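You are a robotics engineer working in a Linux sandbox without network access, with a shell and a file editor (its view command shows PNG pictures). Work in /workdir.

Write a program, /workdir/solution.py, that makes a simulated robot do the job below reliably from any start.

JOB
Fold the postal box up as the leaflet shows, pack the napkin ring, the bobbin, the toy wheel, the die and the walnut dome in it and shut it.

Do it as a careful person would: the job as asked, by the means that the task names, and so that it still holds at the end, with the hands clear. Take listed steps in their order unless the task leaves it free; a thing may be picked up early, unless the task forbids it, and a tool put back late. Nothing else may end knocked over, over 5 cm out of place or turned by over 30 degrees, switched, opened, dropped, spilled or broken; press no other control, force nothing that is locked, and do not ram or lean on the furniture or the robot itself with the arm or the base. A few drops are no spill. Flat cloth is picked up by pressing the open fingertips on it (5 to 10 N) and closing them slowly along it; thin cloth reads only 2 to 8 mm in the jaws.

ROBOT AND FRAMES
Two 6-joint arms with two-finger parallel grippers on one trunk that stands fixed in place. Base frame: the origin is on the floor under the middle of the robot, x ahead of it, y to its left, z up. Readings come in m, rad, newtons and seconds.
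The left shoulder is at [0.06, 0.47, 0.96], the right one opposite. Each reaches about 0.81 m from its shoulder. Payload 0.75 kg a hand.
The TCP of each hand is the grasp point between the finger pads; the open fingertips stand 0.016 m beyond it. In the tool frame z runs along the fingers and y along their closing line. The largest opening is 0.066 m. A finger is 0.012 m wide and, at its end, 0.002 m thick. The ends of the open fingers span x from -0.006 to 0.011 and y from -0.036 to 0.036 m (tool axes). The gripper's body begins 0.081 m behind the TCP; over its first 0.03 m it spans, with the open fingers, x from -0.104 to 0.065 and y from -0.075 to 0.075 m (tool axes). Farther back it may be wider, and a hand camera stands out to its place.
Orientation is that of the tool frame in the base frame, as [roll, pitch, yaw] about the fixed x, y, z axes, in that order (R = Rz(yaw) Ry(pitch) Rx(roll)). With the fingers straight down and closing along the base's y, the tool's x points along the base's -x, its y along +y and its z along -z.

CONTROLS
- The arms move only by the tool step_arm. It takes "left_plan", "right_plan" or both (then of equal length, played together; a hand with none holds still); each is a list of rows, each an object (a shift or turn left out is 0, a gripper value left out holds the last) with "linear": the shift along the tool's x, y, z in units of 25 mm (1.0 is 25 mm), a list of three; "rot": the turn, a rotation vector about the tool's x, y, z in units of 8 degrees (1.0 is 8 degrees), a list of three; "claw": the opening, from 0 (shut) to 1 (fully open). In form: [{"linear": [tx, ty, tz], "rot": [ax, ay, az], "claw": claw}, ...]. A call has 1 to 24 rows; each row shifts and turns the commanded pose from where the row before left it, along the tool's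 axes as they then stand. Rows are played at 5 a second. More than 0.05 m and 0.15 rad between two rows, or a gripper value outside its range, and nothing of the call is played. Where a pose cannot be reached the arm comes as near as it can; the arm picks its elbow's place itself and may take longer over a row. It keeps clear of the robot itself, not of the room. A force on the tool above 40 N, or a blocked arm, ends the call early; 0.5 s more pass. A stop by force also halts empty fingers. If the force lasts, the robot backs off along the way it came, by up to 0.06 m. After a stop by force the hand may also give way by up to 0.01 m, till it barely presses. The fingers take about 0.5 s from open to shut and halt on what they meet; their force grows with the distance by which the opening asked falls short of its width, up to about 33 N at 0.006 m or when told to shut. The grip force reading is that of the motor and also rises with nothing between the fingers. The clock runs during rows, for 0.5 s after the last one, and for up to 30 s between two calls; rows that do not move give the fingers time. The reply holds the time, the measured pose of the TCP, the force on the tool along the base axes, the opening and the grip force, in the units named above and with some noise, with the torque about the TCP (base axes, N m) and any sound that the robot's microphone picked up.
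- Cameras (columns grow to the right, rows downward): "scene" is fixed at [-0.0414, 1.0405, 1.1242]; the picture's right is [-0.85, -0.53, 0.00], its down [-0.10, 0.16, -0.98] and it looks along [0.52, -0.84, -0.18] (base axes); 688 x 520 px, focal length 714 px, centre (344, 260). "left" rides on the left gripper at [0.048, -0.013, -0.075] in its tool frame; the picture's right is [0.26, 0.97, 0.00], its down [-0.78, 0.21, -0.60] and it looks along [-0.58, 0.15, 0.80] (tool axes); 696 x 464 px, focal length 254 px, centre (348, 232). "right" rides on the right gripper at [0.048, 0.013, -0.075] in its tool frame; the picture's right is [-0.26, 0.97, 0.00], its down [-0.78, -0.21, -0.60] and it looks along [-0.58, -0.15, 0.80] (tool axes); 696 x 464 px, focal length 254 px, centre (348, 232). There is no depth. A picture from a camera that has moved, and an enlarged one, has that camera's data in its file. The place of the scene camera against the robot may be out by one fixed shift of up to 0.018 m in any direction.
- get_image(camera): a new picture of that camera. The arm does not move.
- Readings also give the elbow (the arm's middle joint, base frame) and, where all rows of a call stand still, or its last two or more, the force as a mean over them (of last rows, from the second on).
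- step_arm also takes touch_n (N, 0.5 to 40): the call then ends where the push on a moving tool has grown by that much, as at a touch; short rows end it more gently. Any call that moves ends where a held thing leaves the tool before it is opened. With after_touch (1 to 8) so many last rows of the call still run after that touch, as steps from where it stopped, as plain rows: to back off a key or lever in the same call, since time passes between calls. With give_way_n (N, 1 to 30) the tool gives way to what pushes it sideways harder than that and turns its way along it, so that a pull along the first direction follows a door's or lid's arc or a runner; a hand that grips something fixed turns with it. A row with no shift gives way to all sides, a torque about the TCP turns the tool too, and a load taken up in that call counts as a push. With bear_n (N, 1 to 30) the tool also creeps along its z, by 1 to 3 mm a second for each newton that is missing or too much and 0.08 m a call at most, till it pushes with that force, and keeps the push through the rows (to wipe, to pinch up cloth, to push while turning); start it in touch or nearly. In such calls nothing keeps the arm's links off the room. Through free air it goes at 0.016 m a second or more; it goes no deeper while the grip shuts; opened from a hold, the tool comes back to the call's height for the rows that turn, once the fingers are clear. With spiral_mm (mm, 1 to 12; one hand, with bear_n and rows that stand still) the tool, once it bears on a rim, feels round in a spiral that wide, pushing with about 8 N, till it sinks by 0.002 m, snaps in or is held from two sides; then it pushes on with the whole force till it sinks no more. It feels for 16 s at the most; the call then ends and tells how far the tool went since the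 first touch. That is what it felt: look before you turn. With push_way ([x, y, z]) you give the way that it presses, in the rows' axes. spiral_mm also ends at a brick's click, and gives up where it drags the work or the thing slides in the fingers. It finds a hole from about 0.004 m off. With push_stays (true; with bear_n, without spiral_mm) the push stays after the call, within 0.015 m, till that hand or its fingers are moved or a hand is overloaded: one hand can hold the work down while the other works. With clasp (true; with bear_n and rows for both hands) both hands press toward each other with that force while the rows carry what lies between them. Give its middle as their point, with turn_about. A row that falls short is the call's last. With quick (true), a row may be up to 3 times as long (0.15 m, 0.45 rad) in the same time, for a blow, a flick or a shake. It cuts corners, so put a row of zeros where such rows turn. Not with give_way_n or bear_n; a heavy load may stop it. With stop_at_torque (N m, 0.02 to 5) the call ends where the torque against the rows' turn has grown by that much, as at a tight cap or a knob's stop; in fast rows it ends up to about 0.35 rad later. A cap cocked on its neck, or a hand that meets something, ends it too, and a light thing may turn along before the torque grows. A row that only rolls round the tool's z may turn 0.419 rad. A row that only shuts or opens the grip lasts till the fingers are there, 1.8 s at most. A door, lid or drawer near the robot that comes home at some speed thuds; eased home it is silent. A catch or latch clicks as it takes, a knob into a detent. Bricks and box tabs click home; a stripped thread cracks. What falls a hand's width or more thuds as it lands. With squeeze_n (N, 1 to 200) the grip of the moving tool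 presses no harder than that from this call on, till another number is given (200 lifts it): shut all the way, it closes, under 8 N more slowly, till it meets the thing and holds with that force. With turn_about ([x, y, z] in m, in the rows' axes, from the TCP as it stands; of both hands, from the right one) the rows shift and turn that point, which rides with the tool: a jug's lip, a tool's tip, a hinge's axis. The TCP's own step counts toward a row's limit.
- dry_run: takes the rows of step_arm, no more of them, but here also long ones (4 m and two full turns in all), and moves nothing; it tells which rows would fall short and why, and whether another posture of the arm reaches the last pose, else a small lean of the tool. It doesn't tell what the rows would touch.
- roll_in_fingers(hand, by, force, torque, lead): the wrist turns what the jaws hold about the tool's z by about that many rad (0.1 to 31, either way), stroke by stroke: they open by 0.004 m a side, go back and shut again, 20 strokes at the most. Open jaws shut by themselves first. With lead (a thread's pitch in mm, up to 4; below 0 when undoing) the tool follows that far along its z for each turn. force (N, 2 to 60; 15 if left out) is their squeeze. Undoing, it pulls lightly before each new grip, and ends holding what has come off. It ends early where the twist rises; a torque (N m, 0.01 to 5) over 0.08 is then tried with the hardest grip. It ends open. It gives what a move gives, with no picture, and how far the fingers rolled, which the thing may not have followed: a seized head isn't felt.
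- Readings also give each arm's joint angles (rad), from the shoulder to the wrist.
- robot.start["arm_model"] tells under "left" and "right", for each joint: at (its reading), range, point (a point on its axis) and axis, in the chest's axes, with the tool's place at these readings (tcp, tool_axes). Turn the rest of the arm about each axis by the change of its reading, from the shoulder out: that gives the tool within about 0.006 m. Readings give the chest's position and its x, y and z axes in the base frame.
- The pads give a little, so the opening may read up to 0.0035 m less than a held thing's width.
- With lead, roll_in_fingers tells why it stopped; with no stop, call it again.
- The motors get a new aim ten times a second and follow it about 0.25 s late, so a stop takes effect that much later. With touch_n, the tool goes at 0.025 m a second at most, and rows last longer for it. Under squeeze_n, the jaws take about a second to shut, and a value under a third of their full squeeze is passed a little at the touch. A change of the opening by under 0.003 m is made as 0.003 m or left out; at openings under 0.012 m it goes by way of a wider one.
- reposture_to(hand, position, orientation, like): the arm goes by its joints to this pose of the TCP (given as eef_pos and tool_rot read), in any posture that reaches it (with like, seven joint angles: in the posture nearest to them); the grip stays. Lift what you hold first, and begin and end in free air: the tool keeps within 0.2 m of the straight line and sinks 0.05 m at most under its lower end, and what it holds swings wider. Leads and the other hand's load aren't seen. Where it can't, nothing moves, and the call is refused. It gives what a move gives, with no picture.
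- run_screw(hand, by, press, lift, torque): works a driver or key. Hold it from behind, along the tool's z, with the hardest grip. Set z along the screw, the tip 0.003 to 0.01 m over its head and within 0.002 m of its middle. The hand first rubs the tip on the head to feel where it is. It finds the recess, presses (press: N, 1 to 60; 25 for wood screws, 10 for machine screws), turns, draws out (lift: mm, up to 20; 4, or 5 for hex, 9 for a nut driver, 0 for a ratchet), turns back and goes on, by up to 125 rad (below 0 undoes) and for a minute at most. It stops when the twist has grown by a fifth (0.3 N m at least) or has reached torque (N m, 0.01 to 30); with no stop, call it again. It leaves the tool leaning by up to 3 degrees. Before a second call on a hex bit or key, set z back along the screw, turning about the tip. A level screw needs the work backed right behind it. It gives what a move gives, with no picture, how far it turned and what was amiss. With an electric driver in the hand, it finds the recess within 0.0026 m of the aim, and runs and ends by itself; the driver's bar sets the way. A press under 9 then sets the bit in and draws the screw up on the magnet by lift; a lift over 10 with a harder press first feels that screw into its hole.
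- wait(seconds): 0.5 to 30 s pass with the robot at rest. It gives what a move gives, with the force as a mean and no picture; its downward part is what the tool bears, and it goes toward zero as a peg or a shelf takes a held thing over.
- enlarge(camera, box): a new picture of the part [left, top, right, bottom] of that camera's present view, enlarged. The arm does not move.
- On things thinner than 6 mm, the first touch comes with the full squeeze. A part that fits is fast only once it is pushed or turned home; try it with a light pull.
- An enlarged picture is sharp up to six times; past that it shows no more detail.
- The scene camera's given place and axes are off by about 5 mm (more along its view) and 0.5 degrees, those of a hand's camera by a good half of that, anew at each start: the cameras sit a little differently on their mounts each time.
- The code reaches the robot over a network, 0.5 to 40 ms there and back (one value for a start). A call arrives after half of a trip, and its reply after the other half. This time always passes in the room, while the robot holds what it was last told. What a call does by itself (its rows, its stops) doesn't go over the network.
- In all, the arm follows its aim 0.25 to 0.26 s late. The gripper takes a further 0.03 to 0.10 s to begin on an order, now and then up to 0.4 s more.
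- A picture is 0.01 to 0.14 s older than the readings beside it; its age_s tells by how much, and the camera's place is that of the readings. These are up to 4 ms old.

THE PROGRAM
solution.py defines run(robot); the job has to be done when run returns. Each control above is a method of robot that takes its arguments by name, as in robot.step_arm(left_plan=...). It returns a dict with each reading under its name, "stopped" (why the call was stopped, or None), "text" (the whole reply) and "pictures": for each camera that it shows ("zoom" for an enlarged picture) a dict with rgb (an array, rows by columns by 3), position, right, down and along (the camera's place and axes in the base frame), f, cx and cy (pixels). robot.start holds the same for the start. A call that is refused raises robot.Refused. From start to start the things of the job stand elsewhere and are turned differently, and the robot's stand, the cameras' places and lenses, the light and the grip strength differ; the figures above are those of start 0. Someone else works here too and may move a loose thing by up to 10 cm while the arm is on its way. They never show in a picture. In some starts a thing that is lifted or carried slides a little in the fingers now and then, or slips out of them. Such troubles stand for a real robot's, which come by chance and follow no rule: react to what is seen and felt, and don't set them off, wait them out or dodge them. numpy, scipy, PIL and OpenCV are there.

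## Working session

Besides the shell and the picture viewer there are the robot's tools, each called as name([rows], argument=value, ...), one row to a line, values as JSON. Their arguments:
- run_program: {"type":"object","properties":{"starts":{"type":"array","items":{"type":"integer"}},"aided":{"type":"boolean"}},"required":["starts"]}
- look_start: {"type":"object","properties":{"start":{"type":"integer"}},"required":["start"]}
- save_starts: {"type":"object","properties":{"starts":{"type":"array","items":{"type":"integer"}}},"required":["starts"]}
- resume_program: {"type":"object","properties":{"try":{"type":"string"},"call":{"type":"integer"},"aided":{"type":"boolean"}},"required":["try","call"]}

Start 0 reads:
clock: 0.0
left_eef_pos: [0.3084, 0.7365, 1.0587]
left_tool_rot: [-3.117, -0.026, -3.14]
left_force: [-0.2, -0.4, -1.1]
left_wrist_torque: [0.05, -0.01, 0.01]
left_grip_width: 0.0661
left_finger_force: 0.0
left_joint angles: [-0.819, 0.042, 0.0, 1.527, -0.003, 1.611, -0.819]
left_elbow: [0.109, 0.5221, 1.2572]
right_eef_pos: [0.3431, -0.0882, 1.0255]
right_tool_rot: [-3.131, -0.008, -3.14]
right_force: [-0.3, -0.1, 0.5]
right_wrist_torque: [-0.02, 0.03, -0.01]
right_grip_width: 0.0661
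right_finger_force: 0.0
right_joint angles: [0.934, 0.428, 0.0, 1.086, 0.0, 1.642, 0.93]
right_elbow: [0.1661, -0.326, 1.2083]
chest position: [0.0003, 0.0001, 0.9599]
chest axes: [[1.0, 0.0, 0.0], [0.0, 1.0, 0.0], [0.0, 0.0, 1.0]]
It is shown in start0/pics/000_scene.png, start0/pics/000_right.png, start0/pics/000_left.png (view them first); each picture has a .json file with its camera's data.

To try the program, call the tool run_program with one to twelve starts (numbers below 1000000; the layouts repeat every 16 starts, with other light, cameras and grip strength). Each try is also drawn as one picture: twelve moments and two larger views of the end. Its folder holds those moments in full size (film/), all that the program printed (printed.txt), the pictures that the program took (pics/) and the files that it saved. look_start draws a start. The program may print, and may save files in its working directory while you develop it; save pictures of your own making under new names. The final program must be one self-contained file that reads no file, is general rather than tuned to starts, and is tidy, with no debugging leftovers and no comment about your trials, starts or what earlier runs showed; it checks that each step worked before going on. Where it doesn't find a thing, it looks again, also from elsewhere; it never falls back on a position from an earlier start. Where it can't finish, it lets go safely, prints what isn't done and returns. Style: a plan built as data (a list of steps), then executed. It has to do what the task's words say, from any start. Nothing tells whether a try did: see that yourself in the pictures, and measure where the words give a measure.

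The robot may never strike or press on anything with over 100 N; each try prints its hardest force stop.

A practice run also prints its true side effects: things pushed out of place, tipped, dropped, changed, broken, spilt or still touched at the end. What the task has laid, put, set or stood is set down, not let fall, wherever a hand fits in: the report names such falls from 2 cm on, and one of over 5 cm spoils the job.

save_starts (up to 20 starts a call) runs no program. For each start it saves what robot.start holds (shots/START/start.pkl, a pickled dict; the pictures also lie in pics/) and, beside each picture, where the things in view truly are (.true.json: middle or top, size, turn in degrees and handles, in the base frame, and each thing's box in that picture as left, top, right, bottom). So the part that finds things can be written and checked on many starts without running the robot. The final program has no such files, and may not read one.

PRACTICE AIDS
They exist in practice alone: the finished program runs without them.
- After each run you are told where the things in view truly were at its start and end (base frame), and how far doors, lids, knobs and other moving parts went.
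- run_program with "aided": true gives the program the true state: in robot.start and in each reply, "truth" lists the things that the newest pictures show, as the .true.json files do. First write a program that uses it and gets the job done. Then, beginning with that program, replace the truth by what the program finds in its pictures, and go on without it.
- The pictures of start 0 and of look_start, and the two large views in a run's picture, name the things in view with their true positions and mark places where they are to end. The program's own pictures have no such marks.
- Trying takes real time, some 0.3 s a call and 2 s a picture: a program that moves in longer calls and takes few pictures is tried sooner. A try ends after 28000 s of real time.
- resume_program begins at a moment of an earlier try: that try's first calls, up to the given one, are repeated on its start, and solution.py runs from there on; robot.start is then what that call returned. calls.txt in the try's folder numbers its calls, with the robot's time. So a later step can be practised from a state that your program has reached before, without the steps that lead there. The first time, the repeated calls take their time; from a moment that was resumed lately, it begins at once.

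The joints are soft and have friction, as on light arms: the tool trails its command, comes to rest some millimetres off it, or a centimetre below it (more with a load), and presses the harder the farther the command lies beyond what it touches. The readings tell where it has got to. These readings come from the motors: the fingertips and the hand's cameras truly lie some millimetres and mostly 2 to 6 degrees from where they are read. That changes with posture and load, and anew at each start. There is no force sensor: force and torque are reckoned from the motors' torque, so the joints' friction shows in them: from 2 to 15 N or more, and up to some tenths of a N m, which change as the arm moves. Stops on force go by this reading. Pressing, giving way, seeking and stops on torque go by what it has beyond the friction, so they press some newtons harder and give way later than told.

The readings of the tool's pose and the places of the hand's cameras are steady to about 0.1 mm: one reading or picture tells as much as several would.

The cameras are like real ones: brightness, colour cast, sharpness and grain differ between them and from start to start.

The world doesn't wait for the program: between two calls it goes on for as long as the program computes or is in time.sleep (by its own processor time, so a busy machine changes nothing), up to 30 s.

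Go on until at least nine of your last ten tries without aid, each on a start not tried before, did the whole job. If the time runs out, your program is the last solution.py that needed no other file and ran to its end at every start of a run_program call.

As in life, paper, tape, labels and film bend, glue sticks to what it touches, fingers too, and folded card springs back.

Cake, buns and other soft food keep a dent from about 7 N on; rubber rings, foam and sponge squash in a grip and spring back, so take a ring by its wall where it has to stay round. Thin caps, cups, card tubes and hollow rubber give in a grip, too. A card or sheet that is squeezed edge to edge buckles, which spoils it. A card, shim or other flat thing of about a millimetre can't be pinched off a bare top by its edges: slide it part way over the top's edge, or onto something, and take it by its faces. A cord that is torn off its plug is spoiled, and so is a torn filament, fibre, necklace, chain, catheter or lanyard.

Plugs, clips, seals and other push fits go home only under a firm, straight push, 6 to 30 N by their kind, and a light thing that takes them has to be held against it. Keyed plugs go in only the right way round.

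```bash
cd /workdir; ls -laR . | head -50; cat start0/pics/*.json; nproc; free -g; python3 -c "import numpy, scipy, cv2, PIL, sys; print(sys.version, numpy.__version__, scipy.__version__, cv2.__version__, PIL.__version__)"
```

```text
.:
total 16
drwxr-xr-x  4 agent agent 4096 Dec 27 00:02 .
drwxr-xr-x 22 root  root  4096 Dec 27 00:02 ..
drwxr-xr-x  2 agent agent 4096 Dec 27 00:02 pics
drwxr-xr-x  3 agent agent 4096 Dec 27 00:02 start0

./pics:
total 8
drwxr-xr-x 2 agent agent 4096 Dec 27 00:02 .
drwxr-xr-x 4 agent agent 4096 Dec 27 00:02 ..

./start0:
total 12
drwxr-xr-x 3 agent agent 4096 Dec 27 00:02 .
drwxr-xr-x 4 agent agent 4096 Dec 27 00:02 ..
drwxr-xr-x 2 agent agent 4096 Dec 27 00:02 pics

./start0/pics:
total 1400
drwxr-xr-x 2 agent agent   4096 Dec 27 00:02 .
drwxr-xr-x 3 agent agent   4096 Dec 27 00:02 ..
-rw-r--r-- 1 agent agent    199 Jan  1  1970 000_left.json
-rw-r--r-- 1 agent agent 509781 Jan  1  1970 000_left.png
-rw-r--r-- 1 agent agent    201 Jan  1  1970 000_right.json
-rw-r--r-- 1 agent agent 440293 Jan  1  1970 000_right.png
-rw-r--r-- 1 agent agent    199 Jan  1  1970 000_scene.json
-rw-r--r-- 1 agent agent 455980 Jan  1  1970 000_scene.png
{"position": [0.2625, 0.7264, 1.1353], "right": [-0.2564, 0.9664, -0.0176], "down": [0.7916, 0.2204, 0.5698], "along": [0.5546, 0.1323, -0.8216], "f": 254.3, "cx": 348.0, "cy": 232.0, "age_s": 0.048}{"position": [0.2957, -0.0744, 1.1009], "right": [0.2556, 0.9667, -0.0132], "down": [0.7812, -0.1985, 0.5918], "along": [0.5695, -0.1616, -0.8059], "f": 254.3, "cx": 348.0, "cy": 232.0, "age_s": 0.031}{"position": [-0.0414, 1.0405, 1.1242], "right": [-0.8509, -0.5253, 0.0], "down": [-0.097, 0.1571, -0.9828], "along": [0.5163, -0.8363, -0.1846], "f": 714.3, "cx": 344.0, "cy": 260.0, "age_s": 0.054}2
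               total        used        free      shared  buff/cache   available
Mem:               3           0           3           0           0           3
Swap:              0           0           0
3.13.15 (main, Aug  5 2026, 12:25:43) [GCC 15.3.0] 2.3.5 1.16.1 4.12.0 12.3.0
```

View /workdir/start0/pics/000_scene.png

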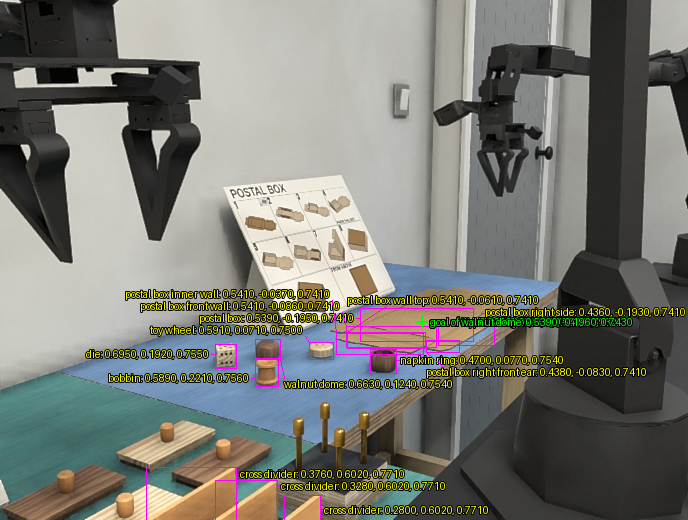

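View /workdir/start0/pics/000_right.png

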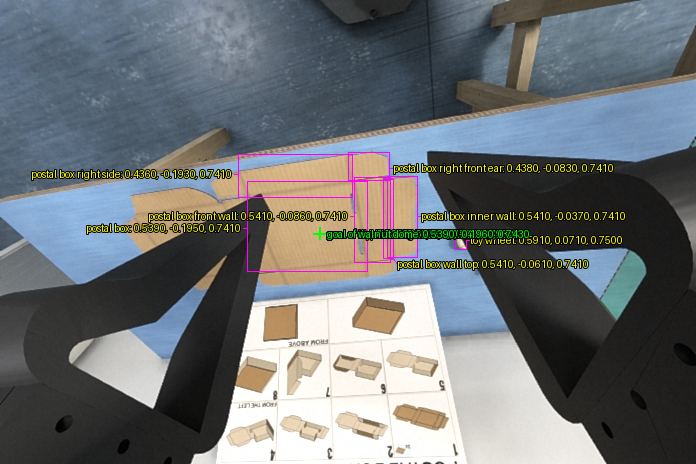

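View /workdir/start0/pics/000_left.png

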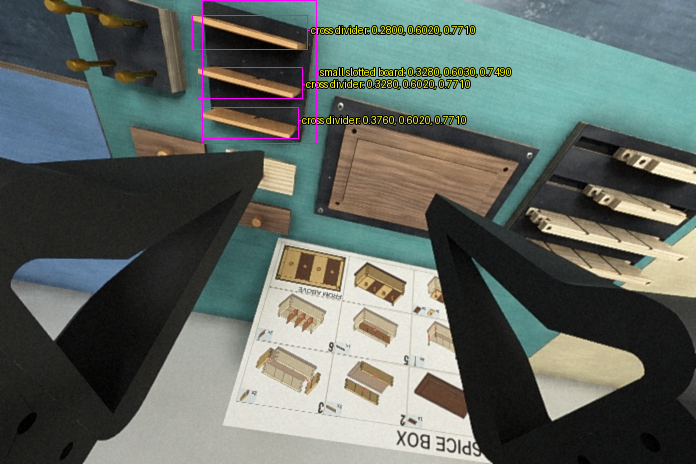

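save_starts(starts=[0,1,2,3,4,5,6,7,8,9,10,11,12,13,14,15])

```text
shots/0: start.pkl, pics/000_scene.true.json, pics/000_right.true.json, pics/000_left.true.json
shots/1: start.pkl, pics/000_scene.true.json, pics/000_right.true.json, pics/000_left.true.json
shots/2: start.pkl, pics/000_scene.true.json, pics/000_right.true.json, pics/000_left.true.json
shots/3: start.pkl, pics/000_scene.true.json, pics/000_right.true.json, pics/000_left.true.json
shots/4: start.pkl, pics/000_scene.true.json, pics/000_right.true.json, pics/000_left.true.json
shots/5: start.pkl, pics/000_scene.true.json, pics/000_right.true.json, pics/000_left.true.json
shots/6: start.pkl, pics/000_scene.true.json, pics/000_right.true.json, pics/000_left.true.json
shots/7: start.pkl, pics/000_scene.true.json, pics/000_right.true.json, pics/000_left.true.json
shots/8: start.pkl, pics/000_scene.true.json, pics/000_right.true.json, pics/000_left.true.json
shots/9: start.pkl, pics/000_scene.true.json, pics/000_right.true.json, pics/000_left.true.json
shots/10: start.pkl, pics/000_scene.true.json, pics/000_right.true.json, pics/000_left.true.json
shots/11: start.pkl, pics/000_scene.true.json, pics/000_right.true.json, pics/000_left.true.json
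shots/12: start.pkl, pics/000_scene.true.json, pics/000_right.true.json, pics/000_left.true.json
shots/13: start.pkl, pics/000_scene.true.json, pics/000_right.true.json, pics/000_left.true.json
shots/14: start.pkl, pics/000_scene.true.json, pics/000_right.true.json, pics/000_left.true.json
shots/15: start.pkl, pics/000_scene.true.json, pics/000_right.true.json, pics/000_left.true.json
```

```bash
cd /workdir; ls -la shots/0 shots/0/pics; cat shots/0/pics/000_scene.true.json; echo; cat shots/0/pics/000_right.true.json; echo; python3 -c "
import pickle
s=pickle.load(open('shots/0/start.pkl','rb'))
for k,v in s.items():
    if k!='pictures': print(k,':',v)
for k,v in s['pictures'].items():
    print(k,{a:(b if a!='rgb' else b.shape) for a,b in v.items()})
"
```

```text
shots/0:
total 2960
drwxr-xr-x  3 agent agent    4096 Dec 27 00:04 .
drwxr-xr-x 18 agent agent    4096 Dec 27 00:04 ..
drwxr-xr-x  2 agent agent    4096 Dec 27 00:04 pics
-rw-r--r--  1 agent agent 3015613 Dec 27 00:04 start.pkl

shots/0/pics:
total 1436
drwxr-xr-x 2 agent agent   4096 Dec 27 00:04 .
drwxr-xr-x 3 agent agent   4096 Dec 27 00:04 ..
-rw-r--r-- 1 agent agent    199 Jan  1  1970 000_left.json
-rw-r--r-- 1 agent agent 529718 Jan  1  1970 000_left.png
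-rw-r--r-- 1 agent agent   2658 Jan  1  1970 000_left.true.json
-rw-r--r-- 1 agent agent    201 Jan  1  1970 000_right.json
-rw-r--r-- 1 agent agent 450793 Jan  1  1970 000_right.png
-rw-r--r-- 1 agent agent   2751 Jan  1  1970 000_right.true.json
-rw-r--r-- 1 agent agent    199 Jan  1  1970 000_scene.json
-rw-r--r-- 1 agent agent 449619 Jan  1  1970 000_scene.png
-rw-r--r-- 1 agent agent   2954 Jan  1  1970 000_scene.true.json
{"time_s": 0.0, "things": [{"name": "postal box", "centre": [0.539, -0.195, 0.741], "size": [0.163, 0.173, 0.003], "yaw": 179.0, "tilt": 0, "foot_top_z": [0.74, 0.743], "box": [360, 308, 473, 341]}, {"name": "napkin ring", "centre": [0.47, 0.077, 0.754], "size": [0.042, 0.042, 0.028], "yaw": -84.0, "tilt": 0, "foot_top_z": [0.74, 0.768], "box": [370, 349, 396, 373]}, {"name": "postal box inside", "top": [0.539, -0.196, 0.743], "size": [0.136, 0.136], "yaw": 179.0}, {"name": "bobbin", "centre": [0.589, 0.221, 0.756], "size": [0.034, 0.034, 0.032], "yaw": -76.0, "tilt": 0, "foot_top_z": [0.74, 0.772], "box": [255, 358, 278, 386]}, {"name": "toy wheel", "centre": [0.591, 0.071, 0.75], "size": [0.041, 0.041, 0.02], "yaw": -118.0, "tilt": 0, "foot_top_z": [0.74, 0.76], "box": [309, 342, 333, 359]}, {"name": "die", "centre": [0.695, 0.192, 0.755], "size": [0.03, 0.03, 0.03], "yaw": -42.0, "tilt": 0, "foot_top_z": [0.74, 0.77], "box": [215, 344, 236, 368]}, {"name": "walnut dome", "centre": [0.663, 0.124, 0.754], "size": [0.04, 0.04, 0.028], "yaw": -111.0, "tilt": 0, "foot_top_z": [0.74, 0.768], "box": [255, 339, 280, 359]}, {"name": "postal box right front ear", "centre": [0.438, -0.083, 0.741], "handles": [[0.442, -0.062, 0.741]], "moves": "turns", "axis": [1.0, -0.02, 0.0], "pivot": [0.436, -0.11, 0.741], "now": -0.0, "shut_open": [90.0, 0.0], "box":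 [426, 340, 459, 352]}, {"name": "cross divider", "centre": [0.328, 0.602, 0.771], "size": [0.11, 0.005, 0.055], "yaw": -90.0, "tilt": 0, "foot_top_z": [0.744, 0.799], "box": [215, 480, 277, 520]}, {"name": "cross divider", "centre": [0.28, 0.602, 0.771], "size": [0.11, 0.005, 0.055], "yaw": -90.0, "tilt": 0, "foot_top_z": [0.744, 0.799], "box": [284, 495, 320, 520]}, {"name": "postal box right side", "centre": [0.436, -0.193, 0.741], "moves": "turns", "axis": [0.02, 1.0, 0.0], "pivot": [0.457, -0.193, 0.741], "now": 0.0, "shut_open": [90.0, 0.0], "box": [438, 319, 494, 345]}, {"name": "cross divider", "centre": [0.376, 0.602, 0.771], "size": [0.11, 0.005, 0.055], "yaw": -90.0, "tilt": 0, "foot_top_z": [0.744, 0.799], "box": [146, 467, 236, 520]}, {"name": "small slotted board", "centre": [0.328, 0.603, 0.749], "size": [0.128, 0.132, 0.018], "yaw": -90.0, "tilt": 0, "foot_top_z": [0.74, 0.758]}, {"name": "postal box front wall", "centre": [0.541, -0.086, 0.741], "moves": "turns", "axis": [1.0, -0.02, 0.0], "pivot": [0.54, -0.108, 0.741], "now": -0.0, "shut_open": [90.0, 0.0], "box": [346, 326, 436, 347]}, {"name": "postal box wall top", "centre": [0.541, -0.061, 0.741], "moves": "turns", "axis": [1.0, -0.02, 0.0], "pivot": [0.541, -0.065, 0.741], "now": 0.0, "shut_open": [90.0, 0.0], "box": [347, 332, 425, 348]}, {"name": "postal box inner wall", "centre": [0.541, -0.037, 0.741], "handles": [[0.542, -0.024, 0.741]], "moves": "turns", "axis": [1.0, -0.02, 0.0], "pivot": [0.541, -0.058, 0.741], "now": 0.0, "shut_open": [90.0, 0.0], "box": [336, 333, 423, 354]}]}
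{"time_s": 0.0, "things": [{"name": "postal box", "centre": [0.539, -0.195, 0.741], "size": [0.163, 0.173, 0.003], "yaw": 179.0, "tilt": 0, "foot_top_z": [0.74, 0.743], "box": [247, 181, 367, 271]}, {"name": "napkin ring", "centre": [0.47, 0.077, 0.754], "size": [0.042, 0.042, 0.028], "yaw": -84.0, "tilt": 0, "foot_top_z": [0.74, 0.768]}, {"name": "postal box inside", "top": [0.539, -0.196, 0.743], "size": [0.136, 0.136], "yaw": 179.0}, {"name": "bobbin", "centre": [0.589, 0.221, 0.756], "size": [0.034, 0.034, 0.032], "yaw": -76.0, "tilt": 0, "foot_top_z": [0.74, 0.772]}, {"name": "toy wheel", "centre": [0.591, 0.071, 0.75], "size": [0.041, 0.041, 0.02], "yaw": -118.0, "tilt": 0, "foot_top_z": [0.74, 0.76], "box": [455, 232, 466, 249]}, {"name": "die", "centre": [0.695, 0.192, 0.755], "size": [0.03, 0.03, 0.03], "yaw": -42.0, "tilt": 0, "foot_top_z": [0.74, 0.77]}, {"name": "walnut dome", "centre": [0.663, 0.124, 0.754], "size": [0.04, 0.04, 0.028], "yaw": -111.0, "tilt": 0, "foot_top_z": [0.74, 0.768]}, {"name": "postal box right front ear", "centre": [0.438, -0.083, 0.741], "handles": [[0.442, -0.062, 0.741]], "moves": "turns", "axis": [1.0, -0.02, 0.0], "pivot": [0.436, -0.11, 0.741], "now": -0.0, "shut_open": [90.0, 0.0], "box": [348, 152, 389, 180]}, {"name": "cross divider", "centre": [0.328, 0.602, 0.771], "size": [0.11, 0.005, 0.055], "yaw": -90.0, "tilt": 0, "foot_top_z": [0.744, 0.799]}, {"name": "cross divider", "centre": [0.28, 0.602, 0.771], "size": [0.11, 0.005, 0.055], "yaw": -90.0, "tilt": 0, "foot_top_z": [0.744, 0.799]}, {"name": "postal box right side", "centre": [0.436, -0.193, 0.741], "moves": "turns", "axis": [0.02, 1.0, 0.0], "pivot": [0.457, -0.193, 0.741], "now": 0.0, "shut_open": [90.0, 0.0], "box": [238, 154, 352, 197]}, {"name": "cross divider",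 "centre": [0.376, 0.602, 0.771], "size": [0.11, 0.005, 0.055], "yaw": -90.0, "tilt": 0, "foot_top_z": [0.744, 0.799]}, {"name": "small slotted board", "centre": [0.328, 0.603, 0.749], "size": [0.128, 0.132, 0.018], "yaw": -90.0, "tilt": 0, "foot_top_z": [0.74, 0.758]}, {"name": "postal box front wall", "centre": [0.541, -0.086, 0.741], "moves": "turns", "axis": [1.0, -0.02, 0.0], "pivot": [0.54, -0.108, 0.741], "now": -0.0, "shut_open": [90.0, 0.0], "box": [354, 177, 390, 262]}, {"name": "postal box wall top", "centre": [0.541, -0.061, 0.741], "moves": "turns", "axis": [1.0, -0.02, 0.0], "pivot": [0.541, -0.065, 0.741], "now": 0.0, "shut_open": [90.0, 0.0], "box": [383, 179, 393, 258]}, {"name": "postal box inner wall", "centre": [0.541, -0.037, 0.741], "handles": [[0.542, -0.024, 0.741]], "moves": "turns", "axis": [1.0, -0.02, 0.0], "pivot": [0.541, -0.058, 0.741], "now": 0.0, "shut_open": [90.0, 0.0], "box": [387, 176, 417, 257]}]}
stopped : None
text : clock: 0.0
left_eef_pos: [0.3084, 0.7365, 1.0587]
left_tool_rot: [-3.117, -0.026, -3.14]
left_force: [-0.2, -0.4, -1.1]
left_wrist_torque: [0.05, -0.01, 0.01]
left_grip_width: 0.0661
left_finger_force: 0.0
left_joint angles: [-0.819, 0.042, 0.0, 1.527, -0.003, 1.611, -0.819]
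left_elbow: [0.109, 0.5221, 1.2572]
right_eef_pos: [0.3431, -0.0882, 1.0255]
right_tool_rot: [-3.131, -0.008, -3.14]
right_force: [-0.3, -0.1, 0.5]
right_wrist_torque: [-0.02, 0.03, -0.01]
right_grip_width: 0.0661
right_finger_force: 0.0
right_joint angles: [0.934, 0.428, 0.0, 1.086, 0.0, 1.642, 0.93]
right_elbow: [0.1661, -0.326, 1.2083]
chest position: [0.0003, 0.0001, 0.9599]
chest axes: [[1.0, 0.0, 0.0], [0.0, 1.0, 0.0], [0.0, 0.0, 1.0]]
clock : 0.0
left_eef_pos : [0.3084, 0.7365, 1.0587]
left_tool_rot : [-3.117, -0.026, -3.14]
left_force : [-0.2, -0.4, -1.1]
left_wrist_torque : [0.05, -0.01, 0.01]
left_grip_width : 0.0661
left_finger_force : 0.0
left_joint angles : [-0.819, 0.042, 0.0, 1.527, -0.003, 1.611, -0.819]
left_elbow : [0.109, 0.5221, 1.2572]
right_eef_pos : [0.3431, -0.0882, 1.0255]
right_tool_rot : [-3.131, -0.008, -3.14]
right_force : [-0.3, -0.1, 0.5]
right_wrist_torque : [-0.02, 0.03, -0.01]
right_grip_width : 0.0661
right_finger_force : 0.0
right_joint angles : [0.934, 0.428, 0.0, 1.086, 0.0, 1.642, 0.93]
right_elbow : [0.1661, -0.326, 1.2083]
chest position : [0.0003, 0.0001, 0.9599]
chest axes : [[1.0, 0.0, 0.0], [0.0, 1.0, 0.0], [0.0, 0.0, 1.0]]
arm_model : {'left': {'at': [-0.81926, 0.04102, 0.0, 1.52664, -0.00279, 1.61111, -0.81873], 'range': [[-3.05433, 3.05433], [-1.81514, 1.22173], [0.0, 0.0], [0.03491, 3.10669], [-3.05433, 3.05433], [-1.8326, 2.19911], [-3.05433, 3.05433]], 'point': [[0.06, 0.47, -0.0481], [0.06, 0.47, 0.0], [0.06, 0.47, 0.0], [0.109, 0.5225, 0.2973], [0.2456, 0.6686, 0.2979], [0.3139, 0.7416, 0.2982], [0.311, 0.739, 0.1936]], 'axis': [[0.0, 0.0, -1.0], [-0.7306, 0.6828, 0.0], [0.0, 0.0, 0.0], [-0.7306, 0.6828, 0.0], [-0.6828, -0.7306, -0.0031], [-0.7306, 0.6828, 0.0028], [0.0274, 0.0253, 0.9993]], 'slides': [False, False, False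, False, False, False, False], 'tcp': [0.3085, 0.7366, 0.0986], 'tool_axes': [[-0.9996, -0.001, 0.0267], [-0.0017, 0.9997, -0.0252], [-0.0266, -0.0253, -0.9993]]}, 'right': {'at': [0.93305, 0.42813, 0.0, 1.08559, 0.0007, 1.64218, 0.93096], 'range': [[-3.05433, 3.05433], [-1.81514, 1.22173], [0.0, 0.0], [0.03491, 3.10669], [-3.05433, 3.05433], [-1.8326, 2.19911], [-3.05433, 3.05433]], 'point': [[0.06, -0.47, -0.0481], [0.06, -0.47, 0.0], [0.06, -0.47, 0.0], [0.1664, -0.3264, 0.2482], [0.2853, -0.166, 0.2596], [0.3448, -0.0858, 0.2653], [0.3438, -0.0869, 0.1605]], 'axis': [[0.0, 0.0, 1.0], [-0.8034, 0.5954, 0.0], [0.0, 0.0, 0.0], [-0.8034, 0.5954, 0.0], [0.5945, 0.8021, 0.057], [-0.8034, 0.5954, 0.0006], [-0.009, -0.0112, -0.9999]], 'slides': [False, False, False, False, False, False, False], 'tcp': [0.343, -0.088, 0.0656], 'tool_axes': [[-1.0, -0.0012, 0.0083], [-0.0013, 0.9999, -0.0112], [-0.0082, -0.0112, -0.9999]]}}
scene {'position': array([-0.0414,  1.0405,  1.1242]), 'right': array([-0.8509, -0.5253,  0.    ]), 'down': array([-0.097 ,  0.1571, -0.9828]), 'along': array([ 0.5163, -0.8363, -0.1846]), 'f': 714.3, 'cx': 344.0, 'cy': 260.0, 'age_s': 0.054, 'rgb': (520, 688, 3)}
right {'position': array([ 0.2957, -0.0744,  1.1009]), 'right': array([ 0.2556,  0.9667, -0.0132]), 'down': array([ 0.7812, -0.1985,  0.5918]), 'along': array([ 0.5695, -0.1616, -0.8059]), 'f': 254.3, 'cx': 348.0, 'cy': 232.0, 'age_s': 0.031, 'rgb': (464, 696, 3)}
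left {'position': array([0.2625, 0.7264, 1.1353]), 'right': array([-0.2564,  0.9664, -0.0176]), 'down': array([0.7916, 0.2204, 0.5698]), 'along': array([ 0.5546,  0.1323, -0.8216]), 'f': 254.3, 'cx': 348.0, 'cy': 232.0, 'age_s': 0.048, 'rgb': (464, 696, 3)}
```

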